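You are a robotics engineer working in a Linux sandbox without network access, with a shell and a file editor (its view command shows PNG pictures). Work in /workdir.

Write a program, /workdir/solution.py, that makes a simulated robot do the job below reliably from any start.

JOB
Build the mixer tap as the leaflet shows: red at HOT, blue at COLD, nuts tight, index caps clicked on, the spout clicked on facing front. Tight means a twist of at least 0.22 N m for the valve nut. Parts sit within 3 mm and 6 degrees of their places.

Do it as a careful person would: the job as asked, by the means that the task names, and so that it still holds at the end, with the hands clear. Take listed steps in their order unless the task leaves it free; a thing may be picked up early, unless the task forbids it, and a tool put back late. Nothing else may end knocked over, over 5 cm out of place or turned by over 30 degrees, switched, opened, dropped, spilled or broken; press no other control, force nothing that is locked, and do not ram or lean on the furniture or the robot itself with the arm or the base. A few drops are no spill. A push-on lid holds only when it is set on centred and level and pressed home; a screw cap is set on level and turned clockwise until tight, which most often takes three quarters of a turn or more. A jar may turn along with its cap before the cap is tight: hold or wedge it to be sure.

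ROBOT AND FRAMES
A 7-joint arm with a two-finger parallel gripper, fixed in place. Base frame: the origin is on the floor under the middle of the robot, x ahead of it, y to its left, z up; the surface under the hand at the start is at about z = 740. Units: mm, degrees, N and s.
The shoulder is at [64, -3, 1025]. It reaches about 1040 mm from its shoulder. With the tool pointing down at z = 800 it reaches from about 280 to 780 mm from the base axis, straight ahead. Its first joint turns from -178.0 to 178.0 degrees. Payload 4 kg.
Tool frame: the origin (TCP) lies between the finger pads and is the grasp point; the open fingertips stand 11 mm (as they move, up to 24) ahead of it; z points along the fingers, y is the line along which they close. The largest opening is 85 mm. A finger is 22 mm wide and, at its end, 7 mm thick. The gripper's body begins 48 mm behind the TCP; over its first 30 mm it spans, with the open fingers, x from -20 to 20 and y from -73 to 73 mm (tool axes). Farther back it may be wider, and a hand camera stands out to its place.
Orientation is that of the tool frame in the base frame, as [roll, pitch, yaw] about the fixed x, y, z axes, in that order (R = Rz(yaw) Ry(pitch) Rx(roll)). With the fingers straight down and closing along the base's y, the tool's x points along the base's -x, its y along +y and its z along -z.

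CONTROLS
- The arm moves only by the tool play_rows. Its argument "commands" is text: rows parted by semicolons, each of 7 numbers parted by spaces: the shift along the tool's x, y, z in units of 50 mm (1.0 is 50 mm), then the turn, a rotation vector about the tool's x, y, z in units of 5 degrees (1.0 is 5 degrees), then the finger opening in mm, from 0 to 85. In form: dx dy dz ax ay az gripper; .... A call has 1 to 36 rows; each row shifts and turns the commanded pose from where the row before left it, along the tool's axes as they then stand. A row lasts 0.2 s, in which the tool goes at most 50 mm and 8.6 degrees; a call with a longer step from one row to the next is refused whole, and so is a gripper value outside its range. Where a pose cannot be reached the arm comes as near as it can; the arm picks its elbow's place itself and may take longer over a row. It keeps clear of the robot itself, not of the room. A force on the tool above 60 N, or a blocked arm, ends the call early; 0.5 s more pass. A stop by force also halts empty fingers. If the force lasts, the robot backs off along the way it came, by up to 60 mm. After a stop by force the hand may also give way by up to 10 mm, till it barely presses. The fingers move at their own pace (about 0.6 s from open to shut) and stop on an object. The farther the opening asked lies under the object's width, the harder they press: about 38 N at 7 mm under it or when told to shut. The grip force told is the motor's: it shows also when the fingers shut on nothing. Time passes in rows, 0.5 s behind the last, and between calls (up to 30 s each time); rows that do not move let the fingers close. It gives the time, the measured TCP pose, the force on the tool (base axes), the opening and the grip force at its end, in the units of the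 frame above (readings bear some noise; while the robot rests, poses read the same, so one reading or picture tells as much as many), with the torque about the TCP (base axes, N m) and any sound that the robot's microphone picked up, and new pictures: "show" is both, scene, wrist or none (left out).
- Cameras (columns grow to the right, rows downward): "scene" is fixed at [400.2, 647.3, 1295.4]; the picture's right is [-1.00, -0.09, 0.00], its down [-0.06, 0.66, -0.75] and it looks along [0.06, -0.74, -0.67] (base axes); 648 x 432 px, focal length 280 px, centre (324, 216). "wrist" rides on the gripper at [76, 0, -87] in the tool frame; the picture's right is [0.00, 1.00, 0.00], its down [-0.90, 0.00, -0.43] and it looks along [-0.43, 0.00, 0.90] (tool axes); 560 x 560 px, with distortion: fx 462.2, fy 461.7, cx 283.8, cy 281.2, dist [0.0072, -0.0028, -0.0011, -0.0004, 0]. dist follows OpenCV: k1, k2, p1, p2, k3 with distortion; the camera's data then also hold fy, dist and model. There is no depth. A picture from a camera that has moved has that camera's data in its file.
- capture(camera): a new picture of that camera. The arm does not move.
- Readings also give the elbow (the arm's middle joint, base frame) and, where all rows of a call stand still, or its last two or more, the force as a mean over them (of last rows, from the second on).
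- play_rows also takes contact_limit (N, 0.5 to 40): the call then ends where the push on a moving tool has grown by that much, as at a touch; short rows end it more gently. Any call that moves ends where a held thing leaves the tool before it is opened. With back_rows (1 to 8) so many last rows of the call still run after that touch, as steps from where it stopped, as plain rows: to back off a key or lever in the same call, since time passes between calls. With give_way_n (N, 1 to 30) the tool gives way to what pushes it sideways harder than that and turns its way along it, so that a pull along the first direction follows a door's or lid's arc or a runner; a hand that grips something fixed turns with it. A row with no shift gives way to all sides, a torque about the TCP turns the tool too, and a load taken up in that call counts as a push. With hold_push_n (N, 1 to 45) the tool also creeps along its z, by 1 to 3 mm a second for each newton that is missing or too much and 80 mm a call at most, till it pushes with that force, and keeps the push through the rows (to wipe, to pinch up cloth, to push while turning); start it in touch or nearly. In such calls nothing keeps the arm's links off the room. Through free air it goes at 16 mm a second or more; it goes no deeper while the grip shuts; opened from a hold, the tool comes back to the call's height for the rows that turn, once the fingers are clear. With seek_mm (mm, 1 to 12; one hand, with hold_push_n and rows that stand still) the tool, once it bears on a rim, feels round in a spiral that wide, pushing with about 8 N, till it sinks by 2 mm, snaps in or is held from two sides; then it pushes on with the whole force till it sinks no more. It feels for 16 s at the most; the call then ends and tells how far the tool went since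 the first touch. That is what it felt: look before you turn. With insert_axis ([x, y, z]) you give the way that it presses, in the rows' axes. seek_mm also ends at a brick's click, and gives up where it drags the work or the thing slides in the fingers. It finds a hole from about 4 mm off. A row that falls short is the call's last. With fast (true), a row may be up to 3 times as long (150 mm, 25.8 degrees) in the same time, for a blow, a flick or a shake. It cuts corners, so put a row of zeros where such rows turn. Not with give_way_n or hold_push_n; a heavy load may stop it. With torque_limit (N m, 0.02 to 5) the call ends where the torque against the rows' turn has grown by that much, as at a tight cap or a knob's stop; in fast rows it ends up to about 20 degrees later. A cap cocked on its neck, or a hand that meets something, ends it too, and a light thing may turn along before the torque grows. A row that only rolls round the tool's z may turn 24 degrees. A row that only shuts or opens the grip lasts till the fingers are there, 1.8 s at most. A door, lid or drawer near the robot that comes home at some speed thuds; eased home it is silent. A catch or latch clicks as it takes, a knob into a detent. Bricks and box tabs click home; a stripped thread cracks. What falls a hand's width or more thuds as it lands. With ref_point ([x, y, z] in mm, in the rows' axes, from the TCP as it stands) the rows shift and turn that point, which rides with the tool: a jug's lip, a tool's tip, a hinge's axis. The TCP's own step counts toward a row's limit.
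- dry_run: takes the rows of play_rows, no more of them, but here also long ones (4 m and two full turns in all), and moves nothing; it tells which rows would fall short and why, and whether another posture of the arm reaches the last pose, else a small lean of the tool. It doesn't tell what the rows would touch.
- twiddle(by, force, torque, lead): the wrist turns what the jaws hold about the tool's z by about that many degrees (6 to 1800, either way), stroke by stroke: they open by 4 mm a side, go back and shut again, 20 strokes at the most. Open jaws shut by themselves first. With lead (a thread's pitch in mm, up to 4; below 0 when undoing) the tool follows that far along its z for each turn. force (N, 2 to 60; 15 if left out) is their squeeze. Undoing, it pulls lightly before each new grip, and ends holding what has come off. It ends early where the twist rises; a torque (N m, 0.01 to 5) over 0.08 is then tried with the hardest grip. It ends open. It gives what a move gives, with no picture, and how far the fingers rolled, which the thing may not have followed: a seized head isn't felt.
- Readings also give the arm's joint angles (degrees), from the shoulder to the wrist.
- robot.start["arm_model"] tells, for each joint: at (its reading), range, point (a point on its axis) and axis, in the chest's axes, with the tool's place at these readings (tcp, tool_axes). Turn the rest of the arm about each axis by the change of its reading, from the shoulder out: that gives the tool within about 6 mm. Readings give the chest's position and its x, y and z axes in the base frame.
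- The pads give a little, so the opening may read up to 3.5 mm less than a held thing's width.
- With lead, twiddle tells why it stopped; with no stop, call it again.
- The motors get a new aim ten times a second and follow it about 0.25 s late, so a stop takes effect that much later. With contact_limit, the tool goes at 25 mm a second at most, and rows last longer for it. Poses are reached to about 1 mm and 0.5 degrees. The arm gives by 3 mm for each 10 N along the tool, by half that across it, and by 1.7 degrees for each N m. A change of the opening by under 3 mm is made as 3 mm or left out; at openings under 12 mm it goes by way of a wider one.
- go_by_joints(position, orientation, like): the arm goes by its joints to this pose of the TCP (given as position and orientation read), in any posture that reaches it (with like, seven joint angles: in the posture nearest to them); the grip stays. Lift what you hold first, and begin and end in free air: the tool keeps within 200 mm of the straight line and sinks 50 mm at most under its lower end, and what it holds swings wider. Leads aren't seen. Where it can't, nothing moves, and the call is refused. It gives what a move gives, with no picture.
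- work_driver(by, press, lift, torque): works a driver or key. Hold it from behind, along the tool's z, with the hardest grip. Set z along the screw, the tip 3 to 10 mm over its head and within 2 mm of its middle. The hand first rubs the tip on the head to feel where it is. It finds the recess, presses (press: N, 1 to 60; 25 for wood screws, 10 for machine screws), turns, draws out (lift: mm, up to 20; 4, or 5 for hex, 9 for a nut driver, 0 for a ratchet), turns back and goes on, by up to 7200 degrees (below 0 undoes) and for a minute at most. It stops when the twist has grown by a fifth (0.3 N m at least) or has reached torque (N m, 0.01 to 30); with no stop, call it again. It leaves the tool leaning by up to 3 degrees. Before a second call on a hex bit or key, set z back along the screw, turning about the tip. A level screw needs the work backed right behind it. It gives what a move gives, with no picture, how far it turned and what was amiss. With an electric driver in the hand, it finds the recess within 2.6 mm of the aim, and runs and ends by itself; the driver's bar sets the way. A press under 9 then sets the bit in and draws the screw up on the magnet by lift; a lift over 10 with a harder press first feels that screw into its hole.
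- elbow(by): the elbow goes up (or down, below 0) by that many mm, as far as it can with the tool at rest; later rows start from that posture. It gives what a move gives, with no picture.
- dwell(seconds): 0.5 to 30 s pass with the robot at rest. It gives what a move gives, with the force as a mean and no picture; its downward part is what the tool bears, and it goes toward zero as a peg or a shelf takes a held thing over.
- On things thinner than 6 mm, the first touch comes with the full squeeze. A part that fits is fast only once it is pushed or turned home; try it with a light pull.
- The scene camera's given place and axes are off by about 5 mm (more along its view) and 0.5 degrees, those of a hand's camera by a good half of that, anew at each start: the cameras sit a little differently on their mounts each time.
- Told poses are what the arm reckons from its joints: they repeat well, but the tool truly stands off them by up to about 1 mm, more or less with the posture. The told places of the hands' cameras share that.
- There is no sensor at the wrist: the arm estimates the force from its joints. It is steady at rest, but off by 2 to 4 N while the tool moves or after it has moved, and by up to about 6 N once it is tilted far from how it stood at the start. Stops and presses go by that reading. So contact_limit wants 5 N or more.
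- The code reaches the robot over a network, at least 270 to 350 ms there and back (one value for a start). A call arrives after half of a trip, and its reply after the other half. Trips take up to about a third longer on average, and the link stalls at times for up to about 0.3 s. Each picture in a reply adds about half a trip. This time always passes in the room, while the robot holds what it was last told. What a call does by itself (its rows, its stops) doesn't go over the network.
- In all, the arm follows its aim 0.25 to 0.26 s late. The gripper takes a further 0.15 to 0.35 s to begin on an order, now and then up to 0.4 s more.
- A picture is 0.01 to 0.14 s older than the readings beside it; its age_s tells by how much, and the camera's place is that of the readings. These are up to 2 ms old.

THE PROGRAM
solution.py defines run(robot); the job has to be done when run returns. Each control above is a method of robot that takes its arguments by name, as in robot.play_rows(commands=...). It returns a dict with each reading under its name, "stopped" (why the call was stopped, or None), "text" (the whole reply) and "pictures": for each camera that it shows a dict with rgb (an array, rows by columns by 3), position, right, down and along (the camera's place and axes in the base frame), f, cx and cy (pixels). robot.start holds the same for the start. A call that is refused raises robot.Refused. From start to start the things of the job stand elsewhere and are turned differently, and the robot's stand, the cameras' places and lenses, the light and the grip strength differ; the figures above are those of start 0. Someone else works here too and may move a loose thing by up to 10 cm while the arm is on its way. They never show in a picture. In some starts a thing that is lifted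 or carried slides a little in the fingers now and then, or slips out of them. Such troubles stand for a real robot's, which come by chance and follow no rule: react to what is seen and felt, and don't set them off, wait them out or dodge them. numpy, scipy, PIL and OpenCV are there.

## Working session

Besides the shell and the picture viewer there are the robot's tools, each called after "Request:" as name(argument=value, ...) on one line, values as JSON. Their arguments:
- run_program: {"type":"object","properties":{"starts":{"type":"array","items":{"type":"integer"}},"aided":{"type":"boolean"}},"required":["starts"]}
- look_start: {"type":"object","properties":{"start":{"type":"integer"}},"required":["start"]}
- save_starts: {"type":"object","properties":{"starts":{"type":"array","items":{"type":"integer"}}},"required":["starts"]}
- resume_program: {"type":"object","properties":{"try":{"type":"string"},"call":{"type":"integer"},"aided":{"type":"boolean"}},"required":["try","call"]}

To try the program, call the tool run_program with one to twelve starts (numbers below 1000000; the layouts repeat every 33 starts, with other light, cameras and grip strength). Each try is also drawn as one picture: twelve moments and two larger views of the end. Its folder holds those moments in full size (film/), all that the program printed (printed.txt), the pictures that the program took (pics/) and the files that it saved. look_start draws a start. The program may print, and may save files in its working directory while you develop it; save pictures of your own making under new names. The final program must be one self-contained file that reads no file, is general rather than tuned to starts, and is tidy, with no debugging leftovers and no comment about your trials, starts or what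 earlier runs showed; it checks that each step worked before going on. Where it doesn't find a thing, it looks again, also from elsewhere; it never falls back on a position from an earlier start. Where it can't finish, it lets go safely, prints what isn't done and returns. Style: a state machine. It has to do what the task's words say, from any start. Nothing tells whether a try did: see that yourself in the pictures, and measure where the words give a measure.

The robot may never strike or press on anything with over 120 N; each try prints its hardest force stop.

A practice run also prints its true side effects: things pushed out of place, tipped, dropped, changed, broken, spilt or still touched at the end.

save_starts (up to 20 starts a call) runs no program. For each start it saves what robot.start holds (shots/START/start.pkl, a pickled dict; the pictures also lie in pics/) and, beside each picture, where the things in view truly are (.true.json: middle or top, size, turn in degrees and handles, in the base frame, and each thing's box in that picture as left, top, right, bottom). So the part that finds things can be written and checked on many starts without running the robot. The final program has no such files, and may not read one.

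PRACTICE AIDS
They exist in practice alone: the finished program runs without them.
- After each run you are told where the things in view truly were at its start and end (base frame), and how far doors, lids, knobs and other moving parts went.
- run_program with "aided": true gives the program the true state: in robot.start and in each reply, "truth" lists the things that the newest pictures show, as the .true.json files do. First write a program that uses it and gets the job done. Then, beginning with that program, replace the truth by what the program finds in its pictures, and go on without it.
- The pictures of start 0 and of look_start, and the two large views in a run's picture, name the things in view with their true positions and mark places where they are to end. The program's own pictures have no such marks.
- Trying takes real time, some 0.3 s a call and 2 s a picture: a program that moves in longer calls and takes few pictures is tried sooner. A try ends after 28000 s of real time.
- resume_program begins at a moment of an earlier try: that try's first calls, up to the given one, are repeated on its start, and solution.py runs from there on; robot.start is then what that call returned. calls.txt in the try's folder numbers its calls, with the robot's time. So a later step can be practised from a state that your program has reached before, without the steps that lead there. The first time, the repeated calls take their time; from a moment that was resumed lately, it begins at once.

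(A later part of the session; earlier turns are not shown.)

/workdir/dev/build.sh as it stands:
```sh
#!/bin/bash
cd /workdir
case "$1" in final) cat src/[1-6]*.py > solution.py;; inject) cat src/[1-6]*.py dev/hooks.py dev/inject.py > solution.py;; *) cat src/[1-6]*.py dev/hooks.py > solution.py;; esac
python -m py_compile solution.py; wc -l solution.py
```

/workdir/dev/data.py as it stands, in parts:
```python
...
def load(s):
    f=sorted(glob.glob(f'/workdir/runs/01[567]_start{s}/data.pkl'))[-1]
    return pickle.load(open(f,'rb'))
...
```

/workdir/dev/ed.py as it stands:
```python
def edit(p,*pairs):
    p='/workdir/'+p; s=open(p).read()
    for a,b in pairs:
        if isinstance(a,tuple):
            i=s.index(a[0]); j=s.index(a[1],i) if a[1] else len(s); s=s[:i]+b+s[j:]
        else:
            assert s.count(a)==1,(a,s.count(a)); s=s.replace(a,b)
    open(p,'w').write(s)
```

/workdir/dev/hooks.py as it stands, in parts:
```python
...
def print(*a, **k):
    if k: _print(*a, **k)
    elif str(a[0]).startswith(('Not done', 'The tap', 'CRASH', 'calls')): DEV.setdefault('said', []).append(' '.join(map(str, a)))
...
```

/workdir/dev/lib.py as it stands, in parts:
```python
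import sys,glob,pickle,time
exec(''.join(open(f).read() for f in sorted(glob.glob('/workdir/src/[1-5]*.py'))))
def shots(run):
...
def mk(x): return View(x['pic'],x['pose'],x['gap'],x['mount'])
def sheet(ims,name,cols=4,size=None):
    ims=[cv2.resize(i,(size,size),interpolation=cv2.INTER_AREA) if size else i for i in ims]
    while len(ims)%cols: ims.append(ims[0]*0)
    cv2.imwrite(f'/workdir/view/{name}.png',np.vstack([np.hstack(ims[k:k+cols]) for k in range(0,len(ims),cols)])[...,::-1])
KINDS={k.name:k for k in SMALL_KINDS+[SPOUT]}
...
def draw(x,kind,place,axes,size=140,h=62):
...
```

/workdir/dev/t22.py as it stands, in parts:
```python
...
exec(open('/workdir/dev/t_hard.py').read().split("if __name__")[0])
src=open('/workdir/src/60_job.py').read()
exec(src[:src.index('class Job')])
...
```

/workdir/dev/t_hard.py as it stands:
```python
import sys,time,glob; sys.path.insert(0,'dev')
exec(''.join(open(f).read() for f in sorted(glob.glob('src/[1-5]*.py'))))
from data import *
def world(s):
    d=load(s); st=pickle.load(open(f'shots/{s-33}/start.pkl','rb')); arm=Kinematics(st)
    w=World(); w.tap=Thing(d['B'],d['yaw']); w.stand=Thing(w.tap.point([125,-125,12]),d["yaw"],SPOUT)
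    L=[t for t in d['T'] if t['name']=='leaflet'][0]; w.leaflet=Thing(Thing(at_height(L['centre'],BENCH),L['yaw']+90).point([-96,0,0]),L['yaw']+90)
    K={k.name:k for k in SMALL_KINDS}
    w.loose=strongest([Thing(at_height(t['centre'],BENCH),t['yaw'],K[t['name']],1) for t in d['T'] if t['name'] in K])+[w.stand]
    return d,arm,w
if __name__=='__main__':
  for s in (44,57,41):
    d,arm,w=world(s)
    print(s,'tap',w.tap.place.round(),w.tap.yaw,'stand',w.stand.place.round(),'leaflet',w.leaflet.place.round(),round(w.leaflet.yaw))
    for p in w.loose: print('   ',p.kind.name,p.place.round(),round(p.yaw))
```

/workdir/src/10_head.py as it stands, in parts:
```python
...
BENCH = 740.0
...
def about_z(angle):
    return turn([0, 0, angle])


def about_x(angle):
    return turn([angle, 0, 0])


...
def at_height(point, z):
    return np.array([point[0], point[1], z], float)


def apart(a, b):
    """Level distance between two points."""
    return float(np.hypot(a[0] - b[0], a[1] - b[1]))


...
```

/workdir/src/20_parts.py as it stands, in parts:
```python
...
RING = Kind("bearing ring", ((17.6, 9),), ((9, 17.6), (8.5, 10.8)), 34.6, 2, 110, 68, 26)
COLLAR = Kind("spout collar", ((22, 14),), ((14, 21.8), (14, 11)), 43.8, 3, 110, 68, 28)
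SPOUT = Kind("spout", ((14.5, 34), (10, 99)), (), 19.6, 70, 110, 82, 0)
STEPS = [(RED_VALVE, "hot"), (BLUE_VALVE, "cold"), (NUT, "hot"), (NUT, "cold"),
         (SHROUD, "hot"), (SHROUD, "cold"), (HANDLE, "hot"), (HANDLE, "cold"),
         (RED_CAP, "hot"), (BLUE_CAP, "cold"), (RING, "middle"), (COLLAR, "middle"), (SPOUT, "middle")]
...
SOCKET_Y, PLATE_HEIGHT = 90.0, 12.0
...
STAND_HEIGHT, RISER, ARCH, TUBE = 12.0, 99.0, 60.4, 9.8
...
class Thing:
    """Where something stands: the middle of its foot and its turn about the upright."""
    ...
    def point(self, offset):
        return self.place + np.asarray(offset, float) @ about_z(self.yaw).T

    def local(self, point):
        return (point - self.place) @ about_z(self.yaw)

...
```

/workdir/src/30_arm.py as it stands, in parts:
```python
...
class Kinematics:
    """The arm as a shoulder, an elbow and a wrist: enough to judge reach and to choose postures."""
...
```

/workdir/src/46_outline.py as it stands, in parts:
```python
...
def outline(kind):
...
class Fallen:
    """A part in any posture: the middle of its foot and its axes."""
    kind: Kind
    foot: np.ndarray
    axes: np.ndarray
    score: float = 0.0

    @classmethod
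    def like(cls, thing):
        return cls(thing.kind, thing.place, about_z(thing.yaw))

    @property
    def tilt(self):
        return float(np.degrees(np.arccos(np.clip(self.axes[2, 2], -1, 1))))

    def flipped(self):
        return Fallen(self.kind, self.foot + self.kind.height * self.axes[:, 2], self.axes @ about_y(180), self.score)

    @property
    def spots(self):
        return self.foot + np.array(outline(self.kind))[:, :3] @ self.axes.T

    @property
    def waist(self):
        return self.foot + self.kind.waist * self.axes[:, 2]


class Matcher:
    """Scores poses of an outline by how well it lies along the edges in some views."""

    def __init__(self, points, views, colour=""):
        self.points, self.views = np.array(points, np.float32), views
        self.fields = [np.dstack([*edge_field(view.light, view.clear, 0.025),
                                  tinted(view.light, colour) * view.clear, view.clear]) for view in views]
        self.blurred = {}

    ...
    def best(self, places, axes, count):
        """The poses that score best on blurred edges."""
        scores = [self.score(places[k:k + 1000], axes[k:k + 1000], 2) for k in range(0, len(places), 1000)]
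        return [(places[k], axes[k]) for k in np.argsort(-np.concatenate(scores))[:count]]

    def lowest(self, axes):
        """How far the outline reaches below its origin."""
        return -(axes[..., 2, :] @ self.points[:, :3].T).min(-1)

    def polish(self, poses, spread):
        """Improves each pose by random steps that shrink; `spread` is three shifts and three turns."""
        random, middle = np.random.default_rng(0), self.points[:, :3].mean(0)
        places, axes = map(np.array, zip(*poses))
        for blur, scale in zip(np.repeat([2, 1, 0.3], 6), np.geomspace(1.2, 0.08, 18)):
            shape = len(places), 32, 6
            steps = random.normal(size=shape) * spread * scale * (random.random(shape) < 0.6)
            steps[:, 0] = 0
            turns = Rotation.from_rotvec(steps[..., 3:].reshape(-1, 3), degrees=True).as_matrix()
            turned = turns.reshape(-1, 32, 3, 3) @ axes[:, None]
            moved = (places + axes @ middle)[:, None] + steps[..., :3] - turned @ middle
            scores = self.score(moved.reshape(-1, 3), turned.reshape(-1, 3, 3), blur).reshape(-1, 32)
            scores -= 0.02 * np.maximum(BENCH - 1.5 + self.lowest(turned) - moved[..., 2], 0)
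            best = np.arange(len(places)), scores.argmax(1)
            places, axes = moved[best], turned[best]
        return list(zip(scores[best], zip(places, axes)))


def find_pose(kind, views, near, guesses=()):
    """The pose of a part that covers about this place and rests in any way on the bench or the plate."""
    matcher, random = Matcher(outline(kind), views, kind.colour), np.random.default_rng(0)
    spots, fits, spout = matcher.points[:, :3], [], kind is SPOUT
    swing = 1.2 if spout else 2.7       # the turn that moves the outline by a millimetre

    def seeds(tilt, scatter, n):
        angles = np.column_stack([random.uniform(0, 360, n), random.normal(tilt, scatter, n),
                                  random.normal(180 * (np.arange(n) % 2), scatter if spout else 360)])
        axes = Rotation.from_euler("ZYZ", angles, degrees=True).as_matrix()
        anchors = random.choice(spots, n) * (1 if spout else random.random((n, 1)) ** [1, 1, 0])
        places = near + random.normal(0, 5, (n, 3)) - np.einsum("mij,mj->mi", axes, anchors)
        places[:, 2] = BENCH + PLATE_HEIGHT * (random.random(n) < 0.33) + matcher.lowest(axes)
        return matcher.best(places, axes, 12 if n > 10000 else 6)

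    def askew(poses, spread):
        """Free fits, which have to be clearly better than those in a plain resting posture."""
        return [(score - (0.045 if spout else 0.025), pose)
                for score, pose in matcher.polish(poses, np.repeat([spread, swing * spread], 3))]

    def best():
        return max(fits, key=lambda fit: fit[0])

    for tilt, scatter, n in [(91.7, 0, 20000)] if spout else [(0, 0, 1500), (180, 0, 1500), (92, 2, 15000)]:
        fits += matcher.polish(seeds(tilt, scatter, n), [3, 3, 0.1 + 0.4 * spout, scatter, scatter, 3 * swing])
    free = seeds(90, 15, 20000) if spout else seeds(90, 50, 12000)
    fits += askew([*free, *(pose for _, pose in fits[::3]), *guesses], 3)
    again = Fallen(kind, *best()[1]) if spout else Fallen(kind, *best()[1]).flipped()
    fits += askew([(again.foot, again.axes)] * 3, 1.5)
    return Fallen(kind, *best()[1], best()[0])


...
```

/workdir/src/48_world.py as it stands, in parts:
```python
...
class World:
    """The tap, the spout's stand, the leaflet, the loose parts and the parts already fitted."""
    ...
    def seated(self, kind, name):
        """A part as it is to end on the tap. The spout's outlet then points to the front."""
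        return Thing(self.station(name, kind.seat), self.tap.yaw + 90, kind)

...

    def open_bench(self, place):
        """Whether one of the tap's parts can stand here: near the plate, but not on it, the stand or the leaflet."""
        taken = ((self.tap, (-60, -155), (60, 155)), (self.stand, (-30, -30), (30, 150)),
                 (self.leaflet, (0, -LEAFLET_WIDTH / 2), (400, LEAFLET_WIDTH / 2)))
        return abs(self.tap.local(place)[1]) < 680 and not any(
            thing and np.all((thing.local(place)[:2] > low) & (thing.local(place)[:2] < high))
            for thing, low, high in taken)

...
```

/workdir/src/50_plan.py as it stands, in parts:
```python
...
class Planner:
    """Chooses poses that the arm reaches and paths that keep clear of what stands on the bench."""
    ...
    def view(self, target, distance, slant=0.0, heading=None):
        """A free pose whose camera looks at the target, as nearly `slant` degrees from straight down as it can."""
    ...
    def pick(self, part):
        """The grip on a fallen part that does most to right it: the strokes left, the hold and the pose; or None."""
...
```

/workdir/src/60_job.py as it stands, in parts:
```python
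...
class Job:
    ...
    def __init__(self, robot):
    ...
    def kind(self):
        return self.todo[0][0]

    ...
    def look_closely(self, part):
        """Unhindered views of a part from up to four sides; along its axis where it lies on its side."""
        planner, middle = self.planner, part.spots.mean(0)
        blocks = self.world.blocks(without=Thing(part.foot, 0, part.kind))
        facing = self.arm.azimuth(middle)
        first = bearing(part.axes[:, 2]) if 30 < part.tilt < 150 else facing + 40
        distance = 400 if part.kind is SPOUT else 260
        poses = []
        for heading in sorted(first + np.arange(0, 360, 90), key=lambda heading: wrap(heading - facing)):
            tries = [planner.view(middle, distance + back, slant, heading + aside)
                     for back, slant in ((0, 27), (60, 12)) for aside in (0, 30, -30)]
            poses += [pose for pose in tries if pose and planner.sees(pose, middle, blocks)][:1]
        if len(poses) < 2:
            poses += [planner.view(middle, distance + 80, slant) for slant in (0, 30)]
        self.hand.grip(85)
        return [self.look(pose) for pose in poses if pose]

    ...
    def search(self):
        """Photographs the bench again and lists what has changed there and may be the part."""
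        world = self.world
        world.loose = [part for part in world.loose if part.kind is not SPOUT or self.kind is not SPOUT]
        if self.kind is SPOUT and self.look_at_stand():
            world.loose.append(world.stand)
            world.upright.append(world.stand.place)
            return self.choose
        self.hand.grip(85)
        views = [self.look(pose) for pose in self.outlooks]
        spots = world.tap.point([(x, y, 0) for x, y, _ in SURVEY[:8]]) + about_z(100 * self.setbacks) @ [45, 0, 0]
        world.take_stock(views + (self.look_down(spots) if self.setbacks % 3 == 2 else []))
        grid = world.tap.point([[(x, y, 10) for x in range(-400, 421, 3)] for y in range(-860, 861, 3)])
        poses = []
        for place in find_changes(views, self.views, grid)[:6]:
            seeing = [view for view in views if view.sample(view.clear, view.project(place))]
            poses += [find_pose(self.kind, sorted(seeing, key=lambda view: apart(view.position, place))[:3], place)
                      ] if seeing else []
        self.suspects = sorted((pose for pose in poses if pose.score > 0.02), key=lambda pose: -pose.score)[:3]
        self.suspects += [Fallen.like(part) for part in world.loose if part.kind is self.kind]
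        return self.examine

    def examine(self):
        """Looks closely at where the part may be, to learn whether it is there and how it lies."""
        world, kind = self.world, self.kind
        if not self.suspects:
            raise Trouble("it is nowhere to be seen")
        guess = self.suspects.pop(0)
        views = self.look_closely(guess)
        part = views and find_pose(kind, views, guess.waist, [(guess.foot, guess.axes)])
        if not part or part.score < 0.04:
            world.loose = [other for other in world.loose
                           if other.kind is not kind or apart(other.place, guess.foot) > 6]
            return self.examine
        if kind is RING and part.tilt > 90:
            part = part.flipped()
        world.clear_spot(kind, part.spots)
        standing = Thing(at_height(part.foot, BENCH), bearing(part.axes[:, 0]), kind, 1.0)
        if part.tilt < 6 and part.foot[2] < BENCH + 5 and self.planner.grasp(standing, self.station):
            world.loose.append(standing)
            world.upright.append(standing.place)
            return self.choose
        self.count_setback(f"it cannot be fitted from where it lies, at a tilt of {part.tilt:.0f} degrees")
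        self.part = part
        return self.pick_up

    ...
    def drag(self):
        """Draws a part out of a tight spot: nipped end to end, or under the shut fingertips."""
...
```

```bash
cd /workdir && cat > dev/spoutcases.py <<'EOF'
import re,os
def spout_cases():
    f='/workdir/dev/spoutcases.pkl'
    if os.path.exists(f): return pickle.load(open(f,'rb'))
    out=[]
    for log in sorted(glob.glob('/workdir/runs/0[23]*/log.txt')):
        T=open(log).read()
        if 'EXAMINE spout middle' not in T: continue
        run=log.split('/')[-2]
        try: S=pickle.load(open(log.replace('log.txt','shots.pkl'),'rb'))
        except Exception: continue
        m=re.search(r'GRASP spout middle part (\[.*?\]) yaw (\S+)',T)
        L=T.split('\n'); seen=[]
        for i,l in enumerate(L):
            if l.startswith('EXAMINE spout middle'):
                sus=eval(L[i+1].split('suspects')[1]) if 'suspects' in L[i+1] else []
                ids=[]
                for k in L[i+2:]:
                    if k[:1].isupper() and not k.startswith('REF'): break
                    c=re.search(r'capture (\d+)',k)
                    if c: ids.append(int(c.group(1)))
                if not ids or not sus: continue
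                t=[t for k in ids for t in (S[k]['truth'] or []) if 'swan' in t['name']]
                if not t or any(np.linalg.norm(np.subtract(t[0]['centre'],c))<3 for c in seen) or apart(t[0]['centre'],sus[0][0])>120: continue
                seen.append(t[0]['centre'])
                out.append(dict(run=run,shots=[S[k] for k in ids],truth=t[0],near=np.array(sus[0][0]),stand=(eval(m.group(1)),float(m.group(2))),tap=S[ids[0]]['tap']))
    pickle.dump(out,open(f,'wb')); return out
def case_world(c):
    w=World(); w.tap=Thing(*c['tap']); w.stand=Thing(np.array(c['stand'][0]),c['stand'][1],SPOUT)
    w.fitted=[w.seated(k,st) for k,st in STEPS[:12]]
    return w
def case_views(c):
    for x in c['shots']:
        if x['pic']['rgb'].ndim!=3: x['pic']['rgb']=cv2.imdecode(x['pic']['rgb'],1)
    return [mk(x) for x in c['shots']]
EOF
cat > dev/t24.py <<'EOF'
exec(open('/workdir/dev/lib.py').read()); exec(open('/workdir/dev/spoutcases.py').read())
import inspect
C=spout_cases(); print(len(C))
for i,c in enumerate(C):
    if len(sys.argv)>2 and i%2!=int(sys.argv[2]): continue
    w=case_world(c); V=case_views(c); t=c['truth']; t0=time.time()
    p=find_pose(SPOUT,V,c['near'],*([w.ground] if hasattr(w,'ground') else []))
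    e=p.foot+p.axes@[0,59,86]-t['centre']
    print(i,c['run'],len(V),'local',w.tap.local(np.array(t['centre'])).round(),'tilt %.0f/%.0f'%(t['tilt'],p.tilt),'err',e.round(),'S %.2f'%p.score,'%.0fs'%(time.time()-t0),'BAD' if np.abs(e).max()>4 or abs(t['tilt']-p.tilt)>4 else '',flush=True)
EOF
export OMP_NUM_THREADS=1 OPENBLAS_NUM_THREADS=1; python -c "
exec(open('/workdir/dev/lib.py').read()); exec(open('/workdir/dev/spoutcases.py').read()); print(len(spout_cases()))"; (python dev/t24.py a 0 > /tmp/a0 & python dev/t24.py a 1 > /tmp/a1; wait); sort -n /tmp/a0 /tmp/a1 | tee /tmp/old24
```

```text
56
0 024_start90 4 local [ 42. 175.  19.] tilt 95/92 err [ 2. -1. -6.] S 0.13 9s BAD
1 025_start92 2 local [ 84. -20.  60.] tilt 71/71 err [ 16.   4. -17.] S 0.06 5s BAD
2 025_start92 3 local [  73. -270.   13.] tilt 92/90 err [1. 1. 2.] S 0.23 7s 
3 025_start92 4 local [-189.  -39.   13.] tilt 92/92 err [0. 0. 2.] S 0.22 9s 
4 025_start93 3 local [141.  16.  18.] tilt 95/92 err [ 0. -1. -0.] S 0.21 6s 
5 025_start93 3 local [148.  16.  17.] tilt 94/91 err [ 0. -1. -0.] S 0.23 7s 
6 025_start94 3 local [119.  -5.  19.] tilt 94/93 err [-1. -0.  1.] S 0.18 6s 
7 025_start94 2 local [ 130. -246.   13.] tilt 92/90 err [0. 0. 2.] S 0.27 5s 
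8 025_start94 2 local [  89. -247.   13.] tilt 92/90 err [0. 0. 2.] S 0.27 5s 
9 025_start94 4 local [-189.  -10.   13.] tilt 92/92 err [0. 0. 2.] S 0.24 9s 
10 025_start95 3 local [ 110. -152.   18.] tilt 93/90 err [-1.  1.  1.] S 0.22 7s 
11 025_start95 2 local [  90. -250.   12.] tilt 92/90 err [-1.  2.  2.] S 0.26 5s 
12 025_start96 3 local [ 95. -36.  23.] tilt 91/92 err [ 3. -1. -9.] S 0.11 7s BAD
13 025_start96 2 local [ 99. -37.  23.] tilt 91/92 err [  8.   2. -10.] S 0.06 5s BAD
14 025_start97 2 local [ 348. -205.   12.] tilt 92/92 err [ 2. -1.  1.] S 0.26 4s 
15 025_start97 3 local [-228.  193.   12.] tilt 92/90 err [ 1. -1.  3.] S 0.20 7s 
16 025_start97 4 local [-203.  188.   12.] tilt 92/92 err [ 1. -0.  2.] S 0.20 9s 
17 025_start97 4 local [-190.  189.   12.] tilt 92/90 err [ 1. -0.  2.] S 0.19 9s 
18 025_start97 4 local [-86. 233.  12.] tilt 92/92 err [ 1. -1.  1.] S 0.17 9s 
19 027_start117 2 local [ 307. -244.   12.] tilt 92/90 err [-1. -2.  4.] S 0.26 5s BAD
20 027_start118 3 local [112. -32.  18.] tilt 94/92 err [-1. -0. -0.] S 0.16 7s 
21 030_start120 2 local [136.   9.  19.] tilt 91/90 err [0. 0. 3.] S 0.17 4s 
22 030_start120 2 local [140.   8.  19.] tilt 91/89 err [0. 0. 2.] S 0.18 4s 
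23 030_start120 4 local [-134.  241.   12.] tilt 92/92 err [-1.  2. -1.] S 0.19 9s 
24 030_start121 2 local [ 223. -123.   12.] tilt 92/92 err [ 1. -0.  2.] S 0.23 5s 
25 030_start121 4 local [ -29. -277.   12.] tilt 92/90 err [0. 0. 2.] S 0.25 9s 
26 030_start123 2 local [132.  -1.  19.] tilt 97/95 err [ 1. -2. -0.] S 0.21 4s 
27 030_start123 4 local [-114. -234.   12.] tilt 92/92 err [-0. -0.  2.] S 0.22 9s 
28 030_start124 2 local [ 113. -303.   12.] tilt 92/91 err [-0. -1.  4.] S 0.23 4s 
29 030_start124 4 local [ -97. -270.   12.] tilt 92/89 err [-1. -1.  3.] S 0.26 9s 
30 030_start125 3 local [231. -50.  13.] tilt 92/92 err [ 3. -2. -0.] S 0.15 7s 
31 030_start125 4 local [-149. -210.   12.] tilt 92/90 err [ 0. -1.  2.] S 0.25 9s 
32 031_start120 2 local [119. -23.  19.] tilt 91/90 err [-0.  1.  3.] S 0.16 5s 
33 031_start120 4 local [ -65. -280.   12.] tilt 92/89 err [ 0. -0.  3.] S 0.20 9s 
34 031_start122 2 local [115. -29.  18.] tilt 95/93 err [ 1. -1. -0.] S 0.16 5s 
35 031_start122 4 local [ -34. -278.   12.] tilt 92/89 err [ 1. -0.  2.] S 0.24 9s 
36 031_start127 3 local [142.  -9.  18.] tilt 94/92 err [ 3.  2. -7.] S 0.16 7s BAD
37 031_start127 3 local [   6. -278.   11.] tilt 92/92 err [1. 0. 3.] S 0.28 7s 
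38 031_start129 2 local [ 130. -139.   19.] tilt 91/90 err [-0. -1.  2.] S 0.21 5s 
39 031_start129 4 local [ -70. -276.   12.] tilt 92/90 err [ 0. -1.  2.] S 0.25 9s 
40 031_start129 4 local [-111. -275.   12.] tilt 92/92 err [ 1. -0.  3.] S 0.28 9s 
41 031_start129 4 local [-116. -312.   12.] tilt 92/92 err [ 1. -1.  2.] S 0.25 9s 
42 032_start126 3 local [138. -26.  18.] tilt 95/92 err [-0. -1.  0.] S 0.24 7s 
43 032_start126 4 local [ -33. -211.   12.] tilt 92/92 err [ 0. -1.  3.] S 0.28 9s 
44 032_start128 2 local [ 243. -349.   12.] tilt 92/92 err [-0. -2.  1.] S 0.27 5s 
45 032_start129 3 local [30.  1. 42.] tilt 110/108 err [-1. -1. -5.] S 0.12 7s BAD
46 032_start129 4 local [-108.  236.   12.] tilt 92/92 err [ 2. -2.  1.] S 0.21 9s 
47 032_start145 2 local [ 310. -345.   13.] tilt 92/92 err [1. 1. 1.] S 0.30 4s 
48 032_start157 3 local [151. -25.  19.] tilt 94/92 err [-1. -1.  1.] S 0.22 7s 
49 032_start157 4 local [ -75. -208.   13.] tilt 92/89 err [-1. -1.  2.] S 0.25 8s 
50 033_start132 2 local [116. -25.  18.] tilt 94/92 err [-1. -3. -7.] S 0.11 5s BAD
51 033_start133 3 local [136.  -3.  18.] tilt 91/92 err [ 1. -2. -5.] S 0.13 6s BAD
52 033_start133 4 local [-81. 276.  11.] tilt 92/92 err [-2.  1. -1.] S 0.20 9s 
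53 033_start138 2 local [  53. -372.   11.] tilt 92/92 err [ 3. -3.  2.] S 0.22 4s 
54 033_start143 2 local [219.  77.  14.] tilt 93/92 err [ 5. -4. -3.] S 0.12 5s BAD
55 033_start143 4 local [-154.  202.   12.] tilt 92/92 err [ 1.  2. -0.] S 0.17 8s 
56
56
```

```bash
cd /workdir && cp -r src /tmp/src_036 && python - <<'EOF'
exec(open('/workdir/dev/ed.py').read())
edit('src/46_outline.py',
("""    def __init__(self, points, views, colour=""):
        self.points, self.views = np.array(points, np.float32), views
""", """    def __init__(self, points, views, colour="", ground=lambda points: BENCH):
        self.points, self.views, self.ground = np.array(points, np.float32), views, ground
"""),
(("    def lowest(self, axes):", "    def polish"), '''    def spots(self, places, axes):
        """Some points of the outline in each of these poses."""
        return places[..., None, :] + self.points[::3, :3] @ np.swapaxes(axes, -1, -2)

    def sunk(self, places, axes):
        """How far the outline reaches into the ground."""
        spots = self.spots(places, axes)
        return (self.ground(spots) + np.abs(self.points[::3, 13]) * (axes[..., 2:, 2] ** 2 < 0.1) - spots[..., 2]).max(-1)

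'''),
("np.maximum(BENCH - 1.5 + self.lowest(turned) - moved[..., 2], 0)", "np.maximum(self.sunk(moved, turned) - 1.5, 0)"),
("def find_pose(kind, views, near, guesses=()):", "def find_pose(kind, views, near, ground, guesses=()):"),
("rests in any way on the bench or the plate.", "rests in any way on the ground."),
("Matcher(outline(kind), views, kind.colour), np", "Matcher(outline(kind), views, kind.colour, ground), np"),
("        places[:, 2] = BENCH + PLATE_HEIGHT * (random.random(n) < 0.33) + matcher.lowest(axes)\n", "        places[:, 2] += matcher.sunk(places, axes)\n"),
(("    def askew(poses, spread):", "    def best():"), '''    def askew(poses, spread):
        """Free fits, which have to be clearly better than those in a plain resting posture on even ground."""
        return [(score - toll, pose) for score, pose in matcher.polish(poses, np.repeat([spread, swing * spread], 3))]

'''),
("    swing = 1.2 if spout else 2.7       # the turn that moves the outline by a millimetre\n",
 "    swing = 1.2 if spout else 2.7       # the turn that moves the outline by a millimetre\n    toll = 0.045 if spout else 0.025\n"),
("        fits += matcher.polish(seeds(tilt, scatter, n), [3, 3, 0.1 + 0.4 * spout, scatter, scatter, 3 * swing])\n",
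 "        plain = matcher.polish(seeds(tilt, scatter, n), [3, 3, 0.1 + 0.4 * spout, scatter, scatter, 3 * swing])\n"
 "        fits += [(score - toll * (np.ptp(ground(matcher.spots(*pose))) > 0), pose) for score, pose in plain]\n"))
edit('src/48_world.py',
("    def open_bench(self, place):", '''    def ground(self, points):
        """The height of the bench, the plate or the stand's board under each point, their very edges left out."""
        on_plate = np.all(np.abs(self.tap.local(points)[..., :2]) < (53, 148), axis=-1)
        on_board = np.all(np.abs(self.stand.local(points)[..., :2] - (0, ARCH)) < (23, 83), axis=-1)
        return BENCH + PLATE_HEIGHT * on_plate + STAND_HEIGHT * on_board

    def open_bench(self, place):'''))
edit('src/60_job.py',
("""            poses += [find_pose(self.kind, sorted(seeing, key=lambda view: apart(view.position, place))[:3], place)
                      ] if seeing else []
""", """            nearest = sorted(seeing, key=lambda view: apart(view.position, place))[:3]
            poses += [find_pose(self.kind, nearest, place, world.ground)] if nearest else []
"""),
("find_pose(kind, views, guess.waist, [(guess.foot, guess.axes)])", "find_pose(kind, views, guess.waist, world.ground, [(guess.foot, guess.axes)])"))
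EOF
export OMP_NUM_THREADS=1 OPENBLAS_NUM_THREADS=1; (python dev/t24.py a 0 > /tmp/a0 & python dev/t24.py a 1 > /tmp/a1; wait); sort -n /tmp/a0 /tmp/a1 > /tmp/new24; grep -c BAD /tmp/old24 /tmp/new24; python - <<'EOF'
o={l.split()[0]:l for l in open('/tmp/old24') if 'err' in l}
for l in open('/tmp/new24'):
    if 'err' in l and ('BAD' in l or 'BAD' in o[l.split()[0]] or ' 18.]' in l or ' 19.]' in l): print(l.strip(),'   | was',o[l.split()[0]].split('tilt')[1].strip())
EOF
```

```text
/tmp/old24:10
/tmp/new24:5
0 024_start90 4 local [ 42. 175.  19.] tilt 95/92 err [-1.  0.  2.] S 0.15 10s    | was 95/92 err [ 2. -1. -6.] S 0.13 9s BAD
1 025_start92 2 local [ 84. -20.  60.] tilt 71/72 err [ 16.   4. -17.] S 0.06 5s BAD    | was 71/71 err [ 16.   4. -17.] S 0.06 5s BAD
4 025_start93 3 local [141.  16.  18.] tilt 95/92 err [ 0. -1. -0.] S 0.21 7s    | was 95/92 err [ 0. -1. -0.] S 0.21 6s
6 025_start94 3 local [119.  -5.  19.] tilt 94/93 err [-1. -1.  0.] S 0.18 7s    | was 94/93 err [-1. -0.  1.] S 0.18 6s
10 025_start95 3 local [ 110. -152.   18.] tilt 93/91 err [-1.  1.  1.] S 0.22 8s    | was 93/90 err [-1.  1.  1.] S 0.22 7s
12 025_start96 3 local [ 95. -36.  23.] tilt 91/88 err [-0. -1.  1.] S 0.11 7s    | was 91/92 err [ 3. -1. -9.] S 0.11 7s BAD
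13 025_start96 2 local [ 99. -37.  23.] tilt 91/90 err [ 3. -5.  3.] S 0.03 5s BAD    | was 91/92 err [  8.   2. -10.] S 0.06 5s BAD
19 027_start117 2 local [ 307. -244.   12.] tilt 92/91 err [-1. -2.  4.] S 0.25 5s BAD    | was 92/90 err [-1. -2.  4.] S 0.26 5s BAD
20 027_start118 3 local [112. -32.  18.] tilt 94/92 err [-1. -0. -0.] S 0.16 7s    | was 94/92 err [-1. -0. -0.] S 0.16 7s
21 030_start120 2 local [136.   9.  19.] tilt 91/90 err [0. 0. 3.] S 0.17 5s    | was 91/90 err [0. 0. 3.] S 0.17 4s
22 030_start120 2 local [140.   8.  19.] tilt 91/89 err [0. 0. 2.] S 0.18 5s    | was 91/89 err [0. 0. 2.] S 0.18 4s
26 030_start123 2 local [132.  -1.  19.] tilt 97/94 err [ 1. -2. -0.] S 0.21 5s    | was 97/95 err [ 1. -2. -0.] S 0.21 4s
32 031_start120 2 local [119. -23.  19.] tilt 91/89 err [-0.  1.  2.] S 0.16 5s    | was 91/90 err [-0.  1.  3.] S 0.16 5s
34 031_start122 2 local [115. -29.  18.] tilt 95/93 err [ 1. -1. -0.] S 0.16 5s    | was 95/93 err [ 1. -1. -0.] S 0.16 5s
36 031_start127 3 local [142.  -9.  18.] tilt 94/96 err [ 4.  2. -2.] S 0.12 7s    | was 94/92 err [ 3.  2. -7.] S 0.16 7s BAD
38 031_start129 2 local [ 130. -139.   19.] tilt 91/90 err [ 0. -1.  2.] S 0.21 5s    | was 91/90 err [-0. -1.  2.] S 0.21 5s
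42 032_start126 3 local [138. -26.  18.] tilt 95/93 err [-1. -1.  1.] S 0.24 7s    | was 95/92 err [-0. -1.  0.] S 0.24 7s
45 032_start129 3 local [30.  1. 42.] tilt 110/109 err [-1. -1. -3.] S 0.11 8s    | was 110/108 err [-1. -1. -5.] S 0.12 7s BAD
48 032_start157 3 local [151. -25.  19.] tilt 94/92 err [-1. -1.  1.] S 0.22 7s    | was 94/92 err [-1. -1.  1.] S 0.22 7s
50 033_start132 2 local [116. -25.  18.] tilt 94/94 err [ 0. -3. -0.] S 0.08 5s    | was 94/92 err [-1. -3. -7.] S 0.11 5s BAD
51 033_start133 3 local [136.  -3.  18.] tilt 91/93 err [1. 2. 5.] S 0.11 7s BAD    | was 91/92 err [ 1. -2. -5.] S 0.13 6s BAD
54 033_start143 2 local [219.  77.  14.] tilt 93/92 err [ 5. -4. -3.] S 0.12 5s BAD    | was 93/92 err [ 5. -4. -3.] S 0.12 5s BAD
```

```bash
cd /workdir && cat > dev/t25.py <<'EOF'
exec(open('/workdir/dev/lib.py').read()); exec(open('/workdir/dev/spoutcases.py').read())
C=spout_cases(); ims=[]
for i in (1,13,54):
    c=C[i]; w=case_world(c); V=case_views(c)
    p=find_pose(SPOUT,V,c['near'],w.ground)
    ims+=[draw(x,SPOUT,p.foot,p.axes,300) for x in c['shots'][:2]]
sheet(ims,'a',3)
EOF
export OMP_NUM_THREADS=1 OPENBLAS_NUM_THREADS=1; python dev/t25.py
```

```text
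(no output)
```

View /workdir/view/a.png

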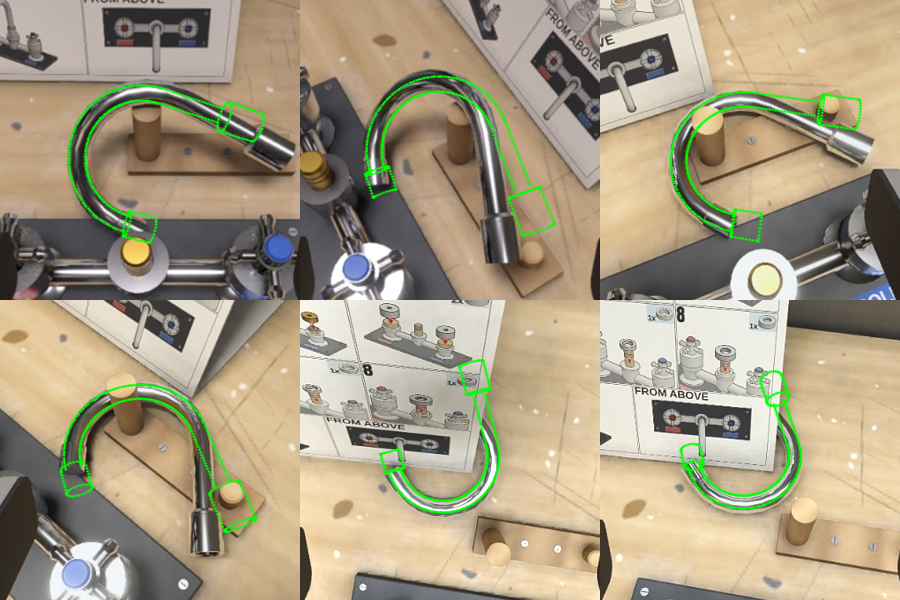

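```bash
cd /workdir && python - <<'EOF'
exec(open('/workdir/dev/ed.py').read())
edit('src/46_outline.py',
("""    @property
    def spots(self):
        return self.foot""", """    def lookalikes(self):
        \"\"\"Poses that may be taken for this one: upside down, or the spout turned along its arch.\"\"\"
        if self.kind is not SPOUT:
            return [(self.flipped().foot, self.flipped().axes)] * 3
        centre = np.array([0, ARCH, RISER])
        turned = [self.axes @ about_z(side) @ about_x(angle) for side in (0, 180) for angle in range(-40, 41, 10)]
        return [(self.foot + (self.axes - axes) @ centre, axes) for axes in turned]

    @property
    def spots(self):
        return self.foot"""),
("""    again = Fallen(kind, *best()[1]) if spout else Fallen(kind, *best()[1]).flipped()
    fits += askew([(again.foot, again.axes)] * 3, 1.5)
""", """    fits += askew(Fallen(kind, *best()[1]).lookalikes(), 1.5)
"""))
EOF
export OMP_NUM_THREADS=1 OPENBLAS_NUM_THREADS=1; (python dev/t24.py a 0 > /tmp/a0 & python dev/t24.py a 1 > /tmp/a1; wait); sort -n /tmp/a0 /tmp/a1 > /tmp/new24; grep BAD /tmp/new24; grep -E "^(1|13|12|50|36|45) " /tmp/new24; cat dev/t11.py | head -40
```

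```text
1 025_start92 2 local [ 84. -20.  60.] tilt 71/70 err [ 13.   2. -15.] S 0.08 6s BAD
19 027_start117 2 local [ 307. -244.   12.] tilt 92/91 err [-1. -2.  4.] S 0.25 6s BAD
51 033_start133 3 local [136.  -3.  18.] tilt 91/93 err [1. 2. 5.] S 0.11 8s BAD
54 033_start143 2 local [219.  77.  14.] tilt 93/92 err [ 5. -4. -3.] S 0.12 6s BAD
1 025_start92 2 local [ 84. -20.  60.] tilt 71/70 err [ 13.   2. -15.] S 0.08 6s BAD
12 025_start96 3 local [ 95. -36.  23.] tilt 91/88 err [-0. -1.  1.] S 0.11 8s 
13 025_start96 2 local [ 99. -37.  23.] tilt 91/88 err [ 0. -2.  1.] S 0.11 6s 
36 031_start127 3 local [142.  -9.  18.] tilt 94/96 err [ 4.  2. -2.] S 0.12 8s 
45 032_start129 3 local [30.  1. 42.] tilt 110/110 err [-1. -1. -1.] S 0.10 8s 
50 033_start132 2 local [116. -25.  18.] tilt 94/93 err [-1.  0.  1.] S 0.09 6s 
import sys; sys.path.insert(0,'/workdir/dev')
exec(open('/workdir/dev/t_hard.py').read().split('if __name__')[0])
def show(w,arm,f):
    P=Planner(arm,w); t=time.time(); print(f.kind.name,round(f.tilt))
    for k in range(3):
        g=P.pick(f); print('  pick',g and (g[0],g[1].lean,g[1].foot.round()),'grasp',f.tilt<5 and bool(P.grasp(Thing(f.foot,bearing(f.axes[:,0]),f.kind),'hot')),'%.1fs'%(time.time()-t))
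        if g: break
        r=P.drag(f); print('  drag',r and (r[0],Rotation.from_matrix(r[1][1]).as_euler('xyz',degrees=True).round(),r[2].round()),'%.1fs'%(time.time()-t))
        if not r: break
        f.foot=f.foot+r[2]
def against(w,kind,tilt,yaw,y):
    L=w.leaflet; f=Fallen(kind,np.zeros(3),about_z(L.yaw+yaw)@about_y(tilt)); f.foot=L.point([0,y,0])-at_height(f.waist,f.spots[:,2].min())
    q=L.local(f.spots); f.foot=f.foot-about_z(L.yaw)@[(q[:,0]-LEAFLET_SLOPE*q[:,2]).max(),0,0]; return f
for s,y in ((65,-120),(53,-100)):
  d,arm,w=world(s); w.loose=[w.stand]; print(w.tap.local(w.leaflet.point([0,y,0])))
  for k,t,a in ((RED_VALVE,90,90),(RED_VALVE,90,60),(BLUE_CAP,86,0),(BLUE_CAP,86,90),(BLUE_CAP,137,0),(BLUE_CAP,180,0),(NUT,90,90),(NUT,180,0),(SHROUD,90,80)): show(w,arm,against(w,k,t,a,y))
```

```bash
cd /workdir && cat > dev/t26.py <<'EOF'
import sys,glob,pickle,time,re,os
SRC=sys.argv[1]
exec(open('/workdir/dev/lib.py').read().replace("'/workdir/src/[1-5]*.py'","SRC+'/[1-5]*.py'")); exec(open('/workdir/dev/spoutcases.py').read())
def small_cases():
    f='/workdir/dev/smallcases.pkl'
    if os.path.exists(f): return pickle.load(open(f,'rb'))
    out=[]
    for log in sorted(glob.glob('/workdir/runs/03[0-3]*/log.txt')):
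        T=open(log).read(); run=log.split('/')[-2]
        try: S=pickle.load(open(log.replace('log.txt','shots.pkl'),'rb'))
        except Exception: continue
        m=re.search(r"\('spout', (\[.*?\])",T)
        L=T.split('\n'); seen=[]
        for i,l in enumerate(L):
            if l.startswith('EXAMINE') and 'spout middle' not in l.replace('spout collar','collar'):
                name=' '.join(l.split()[1:-1])
                sus=eval(L[i+1].split('suspects')[1]) if 'suspects' in L[i+1] else []
                ids=[]
                for k in L[i+2:]:
                    if k[:1].isupper() and not k.startswith('REF'): break
                    c=re.search(r'capture (\d+)',k)
                    if c: ids.append(int(c.group(1)))
                if not ids or not sus: continue
                t=[t for k in ids for t in (S[k]['truth'] or []) if t['name']==name and apart(t['centre'],sus[0][0])<40]
                if not t or any(np.linalg.norm(np.subtract(t[0]['centre'],c))<3 for c in seen): continue
                seen.append(t[0]['centre']); tap=S[ids[0]]['tap']
                out.append(dict(run=run,name=name,shots=[S[k] for k in ids],truth=t[0],near=np.array(sus[0][0]),stand=(eval(m.group(1))+[752],tap[1]),tap=tap))
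    pickle.dump(out,open(f,'wb')); return out
C=small_cases(); n=0
for i,c in enumerate(C):
    w=case_world(c); t=c['truth']; loc=w.tap.local(np.array(t['centre']))
    if not (abs(loc[0])<80 and abs(loc[1])<175 or abs(loc[0]-125)<50 and -175<loc[1]<50): continue
    V=case_views(c); k=KINDS[c['name']]
    p=find_pose(k,V,c['near'],*([w.ground] if hasattr(w,'ground') else []))
    e=p.foot+p.axes@[0,0,k.height/2]-t['centre']; dt=abs(t['tilt']-p.tilt)
    if k is RING: dt=min(dt,abs(180-t['tilt']-p.tilt))
    print(i,c['run'],c['name'],len(V),'local',loc.round(),'tilt %.0f/%.0f'%(t['tilt'],p.tilt),'err',e.round(),'S %.2f'%p.score,'BAD' if np.abs(e).max()>3 or dt>10 else '',flush=True)
EOF
export OMP_NUM_THREADS=1 OPENBLAS_NUM_THREADS=1; timeout 100 python dev/t26.py /workdir/src | head -1; (python dev/t26.py /tmp/src_036 > /tmp/a0 & python dev/t26.py /workdir/src > /tmp/a1; wait); wc -l /tmp/a0; grep -c BAD /tmp/a0 /tmp/a1; paste -d'|' /tmp/a1 <(sed 's/.*tilt//' /tmp/a0) | awk '{print}' | cut -c1-170
```

```text
2 030_start120 valve nut 4 local [  15. -160.   16.] tilt 26/26 err [ 0. -1.  0.] S 0.19 
14 /tmp/a0
/tmp/a0:4
/tmp/a1:2
2 030_start120 valve nut 4 local [  15. -160.   16.] tilt 26/26 err [ 0. -1.  0.] S 0.19 | 26/4 err [ 1. -2. -3.] S 0.09 BAD
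11 030_start120 bearing ring 3 local [ 10. 136.  16.] tilt 0/3 err [-0. -1.  1.] S 0.36 | 0/0 err [-0. -1.  1.] S 0.38 
19 030_start121 blue index cap 4 local [ -42. -165.    7.] tilt 180/180 err [1. 0. 1.] S 0.16 | 180/180 err [ 1. -0.  1.] S 0.16 
21 030_start121 spout collar 4 local [79.  8.  7.] tilt 0/0 err [ 0. -0. -0.] S 0.22 | 0/0 err [ 1. -0. -0.] S 0.22 
23 030_start122 valve nut 2 local [ 61. 167.  20.] tilt 90/89 err [ 0. -0.  1.] S 0.14 | 90/89 err [ 0. -0.  1.] S 0.14 
88 032_start126 bearing ring 4 local [45. 43. 16.] tilt 0/2 err [-0. -2. -0.] S 0.34 | 0/0 err [-0. -1. -0.] S 0.35 
96 032_start128 red index cap 3 local [127.  42.   9.] tilt 87/100 err [1. 0. 1.] S 0.14 BAD| 87/99 err [1. 0. 1.] S 0.14 BAD
98 032_start128 red index cap 4 local [-67. 164.   7.] tilt 180/176 err [-0. -1.  1.] S 0.14 | 180/173 err [-1. -1.  1.] S 0.13 
104 032_start128 spout collar 3 local [ -37. -109.   34.] tilt 90/90 err [-1. -1. -0.] S 0.04 | 90/94 err [ 2. -5.  1.] S 0.03 BAD
108 032_start129 blue valve 3 local [ 174. -157.   11.] tilt 90/91 err [ 1. -2. -0.] S 0.29 | 90/90 err [ 1. -2.  0.] S 0.29 
120 032_start129 spout collar 4 local [  30. -170.    7.] tilt 0/0 err [-0. -2.  0.] S 0.20 | 0/0 err [-0. -2.  0.] S 0.20 
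126 032_start145 red valve 3 local [75. 52. 10.] tilt 98/98 err [-1.  1.  0.] S 0.25 | 98/98 err [-1.  1.  0.] S 0.25 
188 033_start143 valve nut 4 local [  10. -166.   14.] tilt 20/5 err [-0. -2. -2.] S 0.13 BAD| 20/5 err [-1. -2. -1.] S 0.13 BAD
190 033_start143 valve nut 2 local [129.  37.   8.] tilt 180/171 err [-0.  1.  2.] S 0.25 | 180/176 err [-0.  0.  2.] S 0.31 Traceback (most recent call last):
  File "/workdir/dev/t26.py", line 37, in <module>
    print(i,c['run'],c['name'],len(V),'local',loc.round(),'tilt %.0f/%.0f'%(t['tilt'],p.tilt),'err',e.round(),'S %.2f'%p.score,'BAD' if np.abs(e).max()>3 or dt>10 else '',flush=True)
    ~~~~~^^^^^^^^^^^^^^^^^^^^^^^^^^^^^^^^^^^^^^^^^^^^^^^^^^^^^^^^^^^^^^^^^^^^^^^^^^^^^^^^^^^^^^^^^^^^^^^^^^^^^^^^^^^^^^^^^^^^^^^^^^^^^^^^^^^^^^^^^^^^^^^^^^^^^^^^^^^^^^^^^^^^^^^^^^^^^
BrokenPipeError: [Errno 32] Broken pipe
Exception ignored on flushing sys.stdout:
BrokenPipeError: [Errno 32] Broken pipe
```

```bash
cd /workdir && python - <<'EOF'
exec(open('/workdir/dev/ed.py').read())
edit('src/60_job.py',
("""        if len(poses) < 2:
            poses += [planner.view(middle, distance + 80, slant) for slant in (0, 30)]
""", """        poses += [planner.view(middle, distance + 80, slant) for slant in (0, 30, 15)][len(poses):][:2]
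"""))
edit('src/60_job.py',
("""        poses += [planner.view(middle, distance + 80, slant) for slant in (0, 30, 15)][len(poses):][:2]
""", """        poses += [planner.view(middle, distance + 80, slant) for slant in (30, 15, 0)[len(poses):]]
"""))
EOF
cat > dev/t27.py <<'EOF'
exec(open('/workdir/dev/lib.py').read()); exec(open('/workdir/dev/spoutcases.py').read())
sys.path.insert(0,'/workdir/dev'); from data import *
C=spout_cases(); F='/workdir/dev/spoutfits%s.pkl'%sys.argv[1]
fits=pickle.load(open(F,'rb')) if os.path.exists(F) else {}
arm=Kinematics(pickle.load(open('/workdir/shots/0/start.pkl','rb')))
for i,c in enumerate(C):
    if i%2!=int(sys.argv[1]): continue
    w=case_world(c); t=c['truth']; loc=w.tap.local(np.array(t['centre']))
    if loc[0]<0 or abs(loc[1])>230: continue
    d=load(33+int(c['run'].split('start')[1])%33); L=[t for t in d['T'] if t['name']=='leaflet'][0]; w.leaflet=Thing(Thing(at_height(L['centre'],BENCH),L['yaw']+90).point([-96,0,0]),L['yaw']+90)
    if i not in fits:
        p=find_pose(SPOUT,case_views(c),c['near'],w.ground); fits[i]=(p.foot,p.axes)
    p=Fallen(SPOUT,*fits[i]); P=Planner(arm,w); t0=time.time()
    g=P.pick(p); r=None if g else P.drag(p)
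    print(i,c['run'],'local',loc.round(),'tilt %.0f'%p.tilt,'PICK strokes %d lean %d bend %d'%(g[0],g[1].lean,g[1].bend) if g else 'DRAG %s'%r[2].round() if r else 'NONE','%.0fs'%(time.time()-t0),flush=True)
pickle.dump(fits,open(F,'wb'))
EOF
export OMP_NUM_THREADS=1 OPENBLAS_NUM_THREADS=1; (python dev/t27.py 0 > /tmp/a0 & python dev/t27.py 1 > /tmp/a1; wait); sort -n /tmp/a0 /tmp/a1
```

```text
0 024_start90 local [ 42. 175.  19.] tilt 92 PICK strokes 1 lean 99 bend 0 0s
1 025_start92 local [ 84. -20.  60.] tilt 70 PICK strokes 1 lean -90 bend 120 1s
4 025_start93 local [141.  16.  18.] tilt 92 PICK strokes 1 lean 102 bend 60 0s
5 025_start93 local [148.  16.  17.] tilt 91 PICK strokes 1 lean 93 bend 30 0s
6 025_start94 local [119.  -5.  19.] tilt 93 PICK strokes 1 lean -72 bend 120 0s
10 025_start95 local [ 110. -152.   18.] tilt 91 PICK strokes 1 lean 96 bend 0 0s
12 025_start96 local [ 95. -36.  23.] tilt 88 PICK strokes 1 lean 96 bend 30 1s
13 025_start96 local [ 99. -37.  23.] tilt 88 PICK strokes 1 lean -84 bend 180 1s
14 025_start97 local [ 348. -205.   12.] tilt 92 PICK strokes 0 lean -54 bend 0 0s
20 027_start118 local [112. -32.  18.] tilt 92 PICK strokes 1 lean 108 bend 60 1s
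21 030_start120 local [136.   9.  19.] tilt 90 PICK strokes 1 lean 96 bend 60 0s
22 030_start120 local [140.   8.  19.] tilt 89 PICK strokes 1 lean 120 bend 120 0s
24 030_start121 local [ 223. -123.   12.] tilt 92 PICK strokes 1 lean 99 bend 120 0s
26 030_start123 local [132.  -1.  19.] tilt 95 PICK strokes 1 lean 111 bend 180 0s
30 030_start125 local [231. -50.  13.] tilt 92 PICK strokes 1 lean -96 bend 150 0s
32 031_start120 local [119. -23.  19.] tilt 90 PICK strokes 1 lean 105 bend 90 0s
34 031_start122 local [115. -29.  18.] tilt 93 PICK strokes 1 lean 114 bend 60 0s
36 031_start127 local [142.  -9.  18.] tilt 96 PICK strokes 1 lean 108 bend 180 1s
38 031_start129 local [ 130. -139.   19.] tilt 90 PICK strokes 1 lean 96 bend 30 0s
42 032_start126 local [138. -26.  18.] tilt 92 PICK strokes 1 lean 105 bend 60 0s
45 032_start129 local [30.  1. 42.] tilt 110 PICK strokes 1 lean 102 bend 60 0s
48 032_start157 local [151. -25.  19.] tilt 92 PICK strokes 1 lean 123 bend 60 0s
50 033_start132 local [116. -25.  18.] tilt 93 PICK strokes 1 lean 111 bend 0 0s
51 033_start133 local [136.  -3.  18.] tilt 93 PICK strokes 1 lean 126 bend 90 1s
54 033_start143 local [219.  77.  14.] tilt 92 PICK strokes 1 lean 96 bend 120 1s
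```

```bash
cd /workdir && dev/build.sh inject
```

```text
2131 solution.py
```

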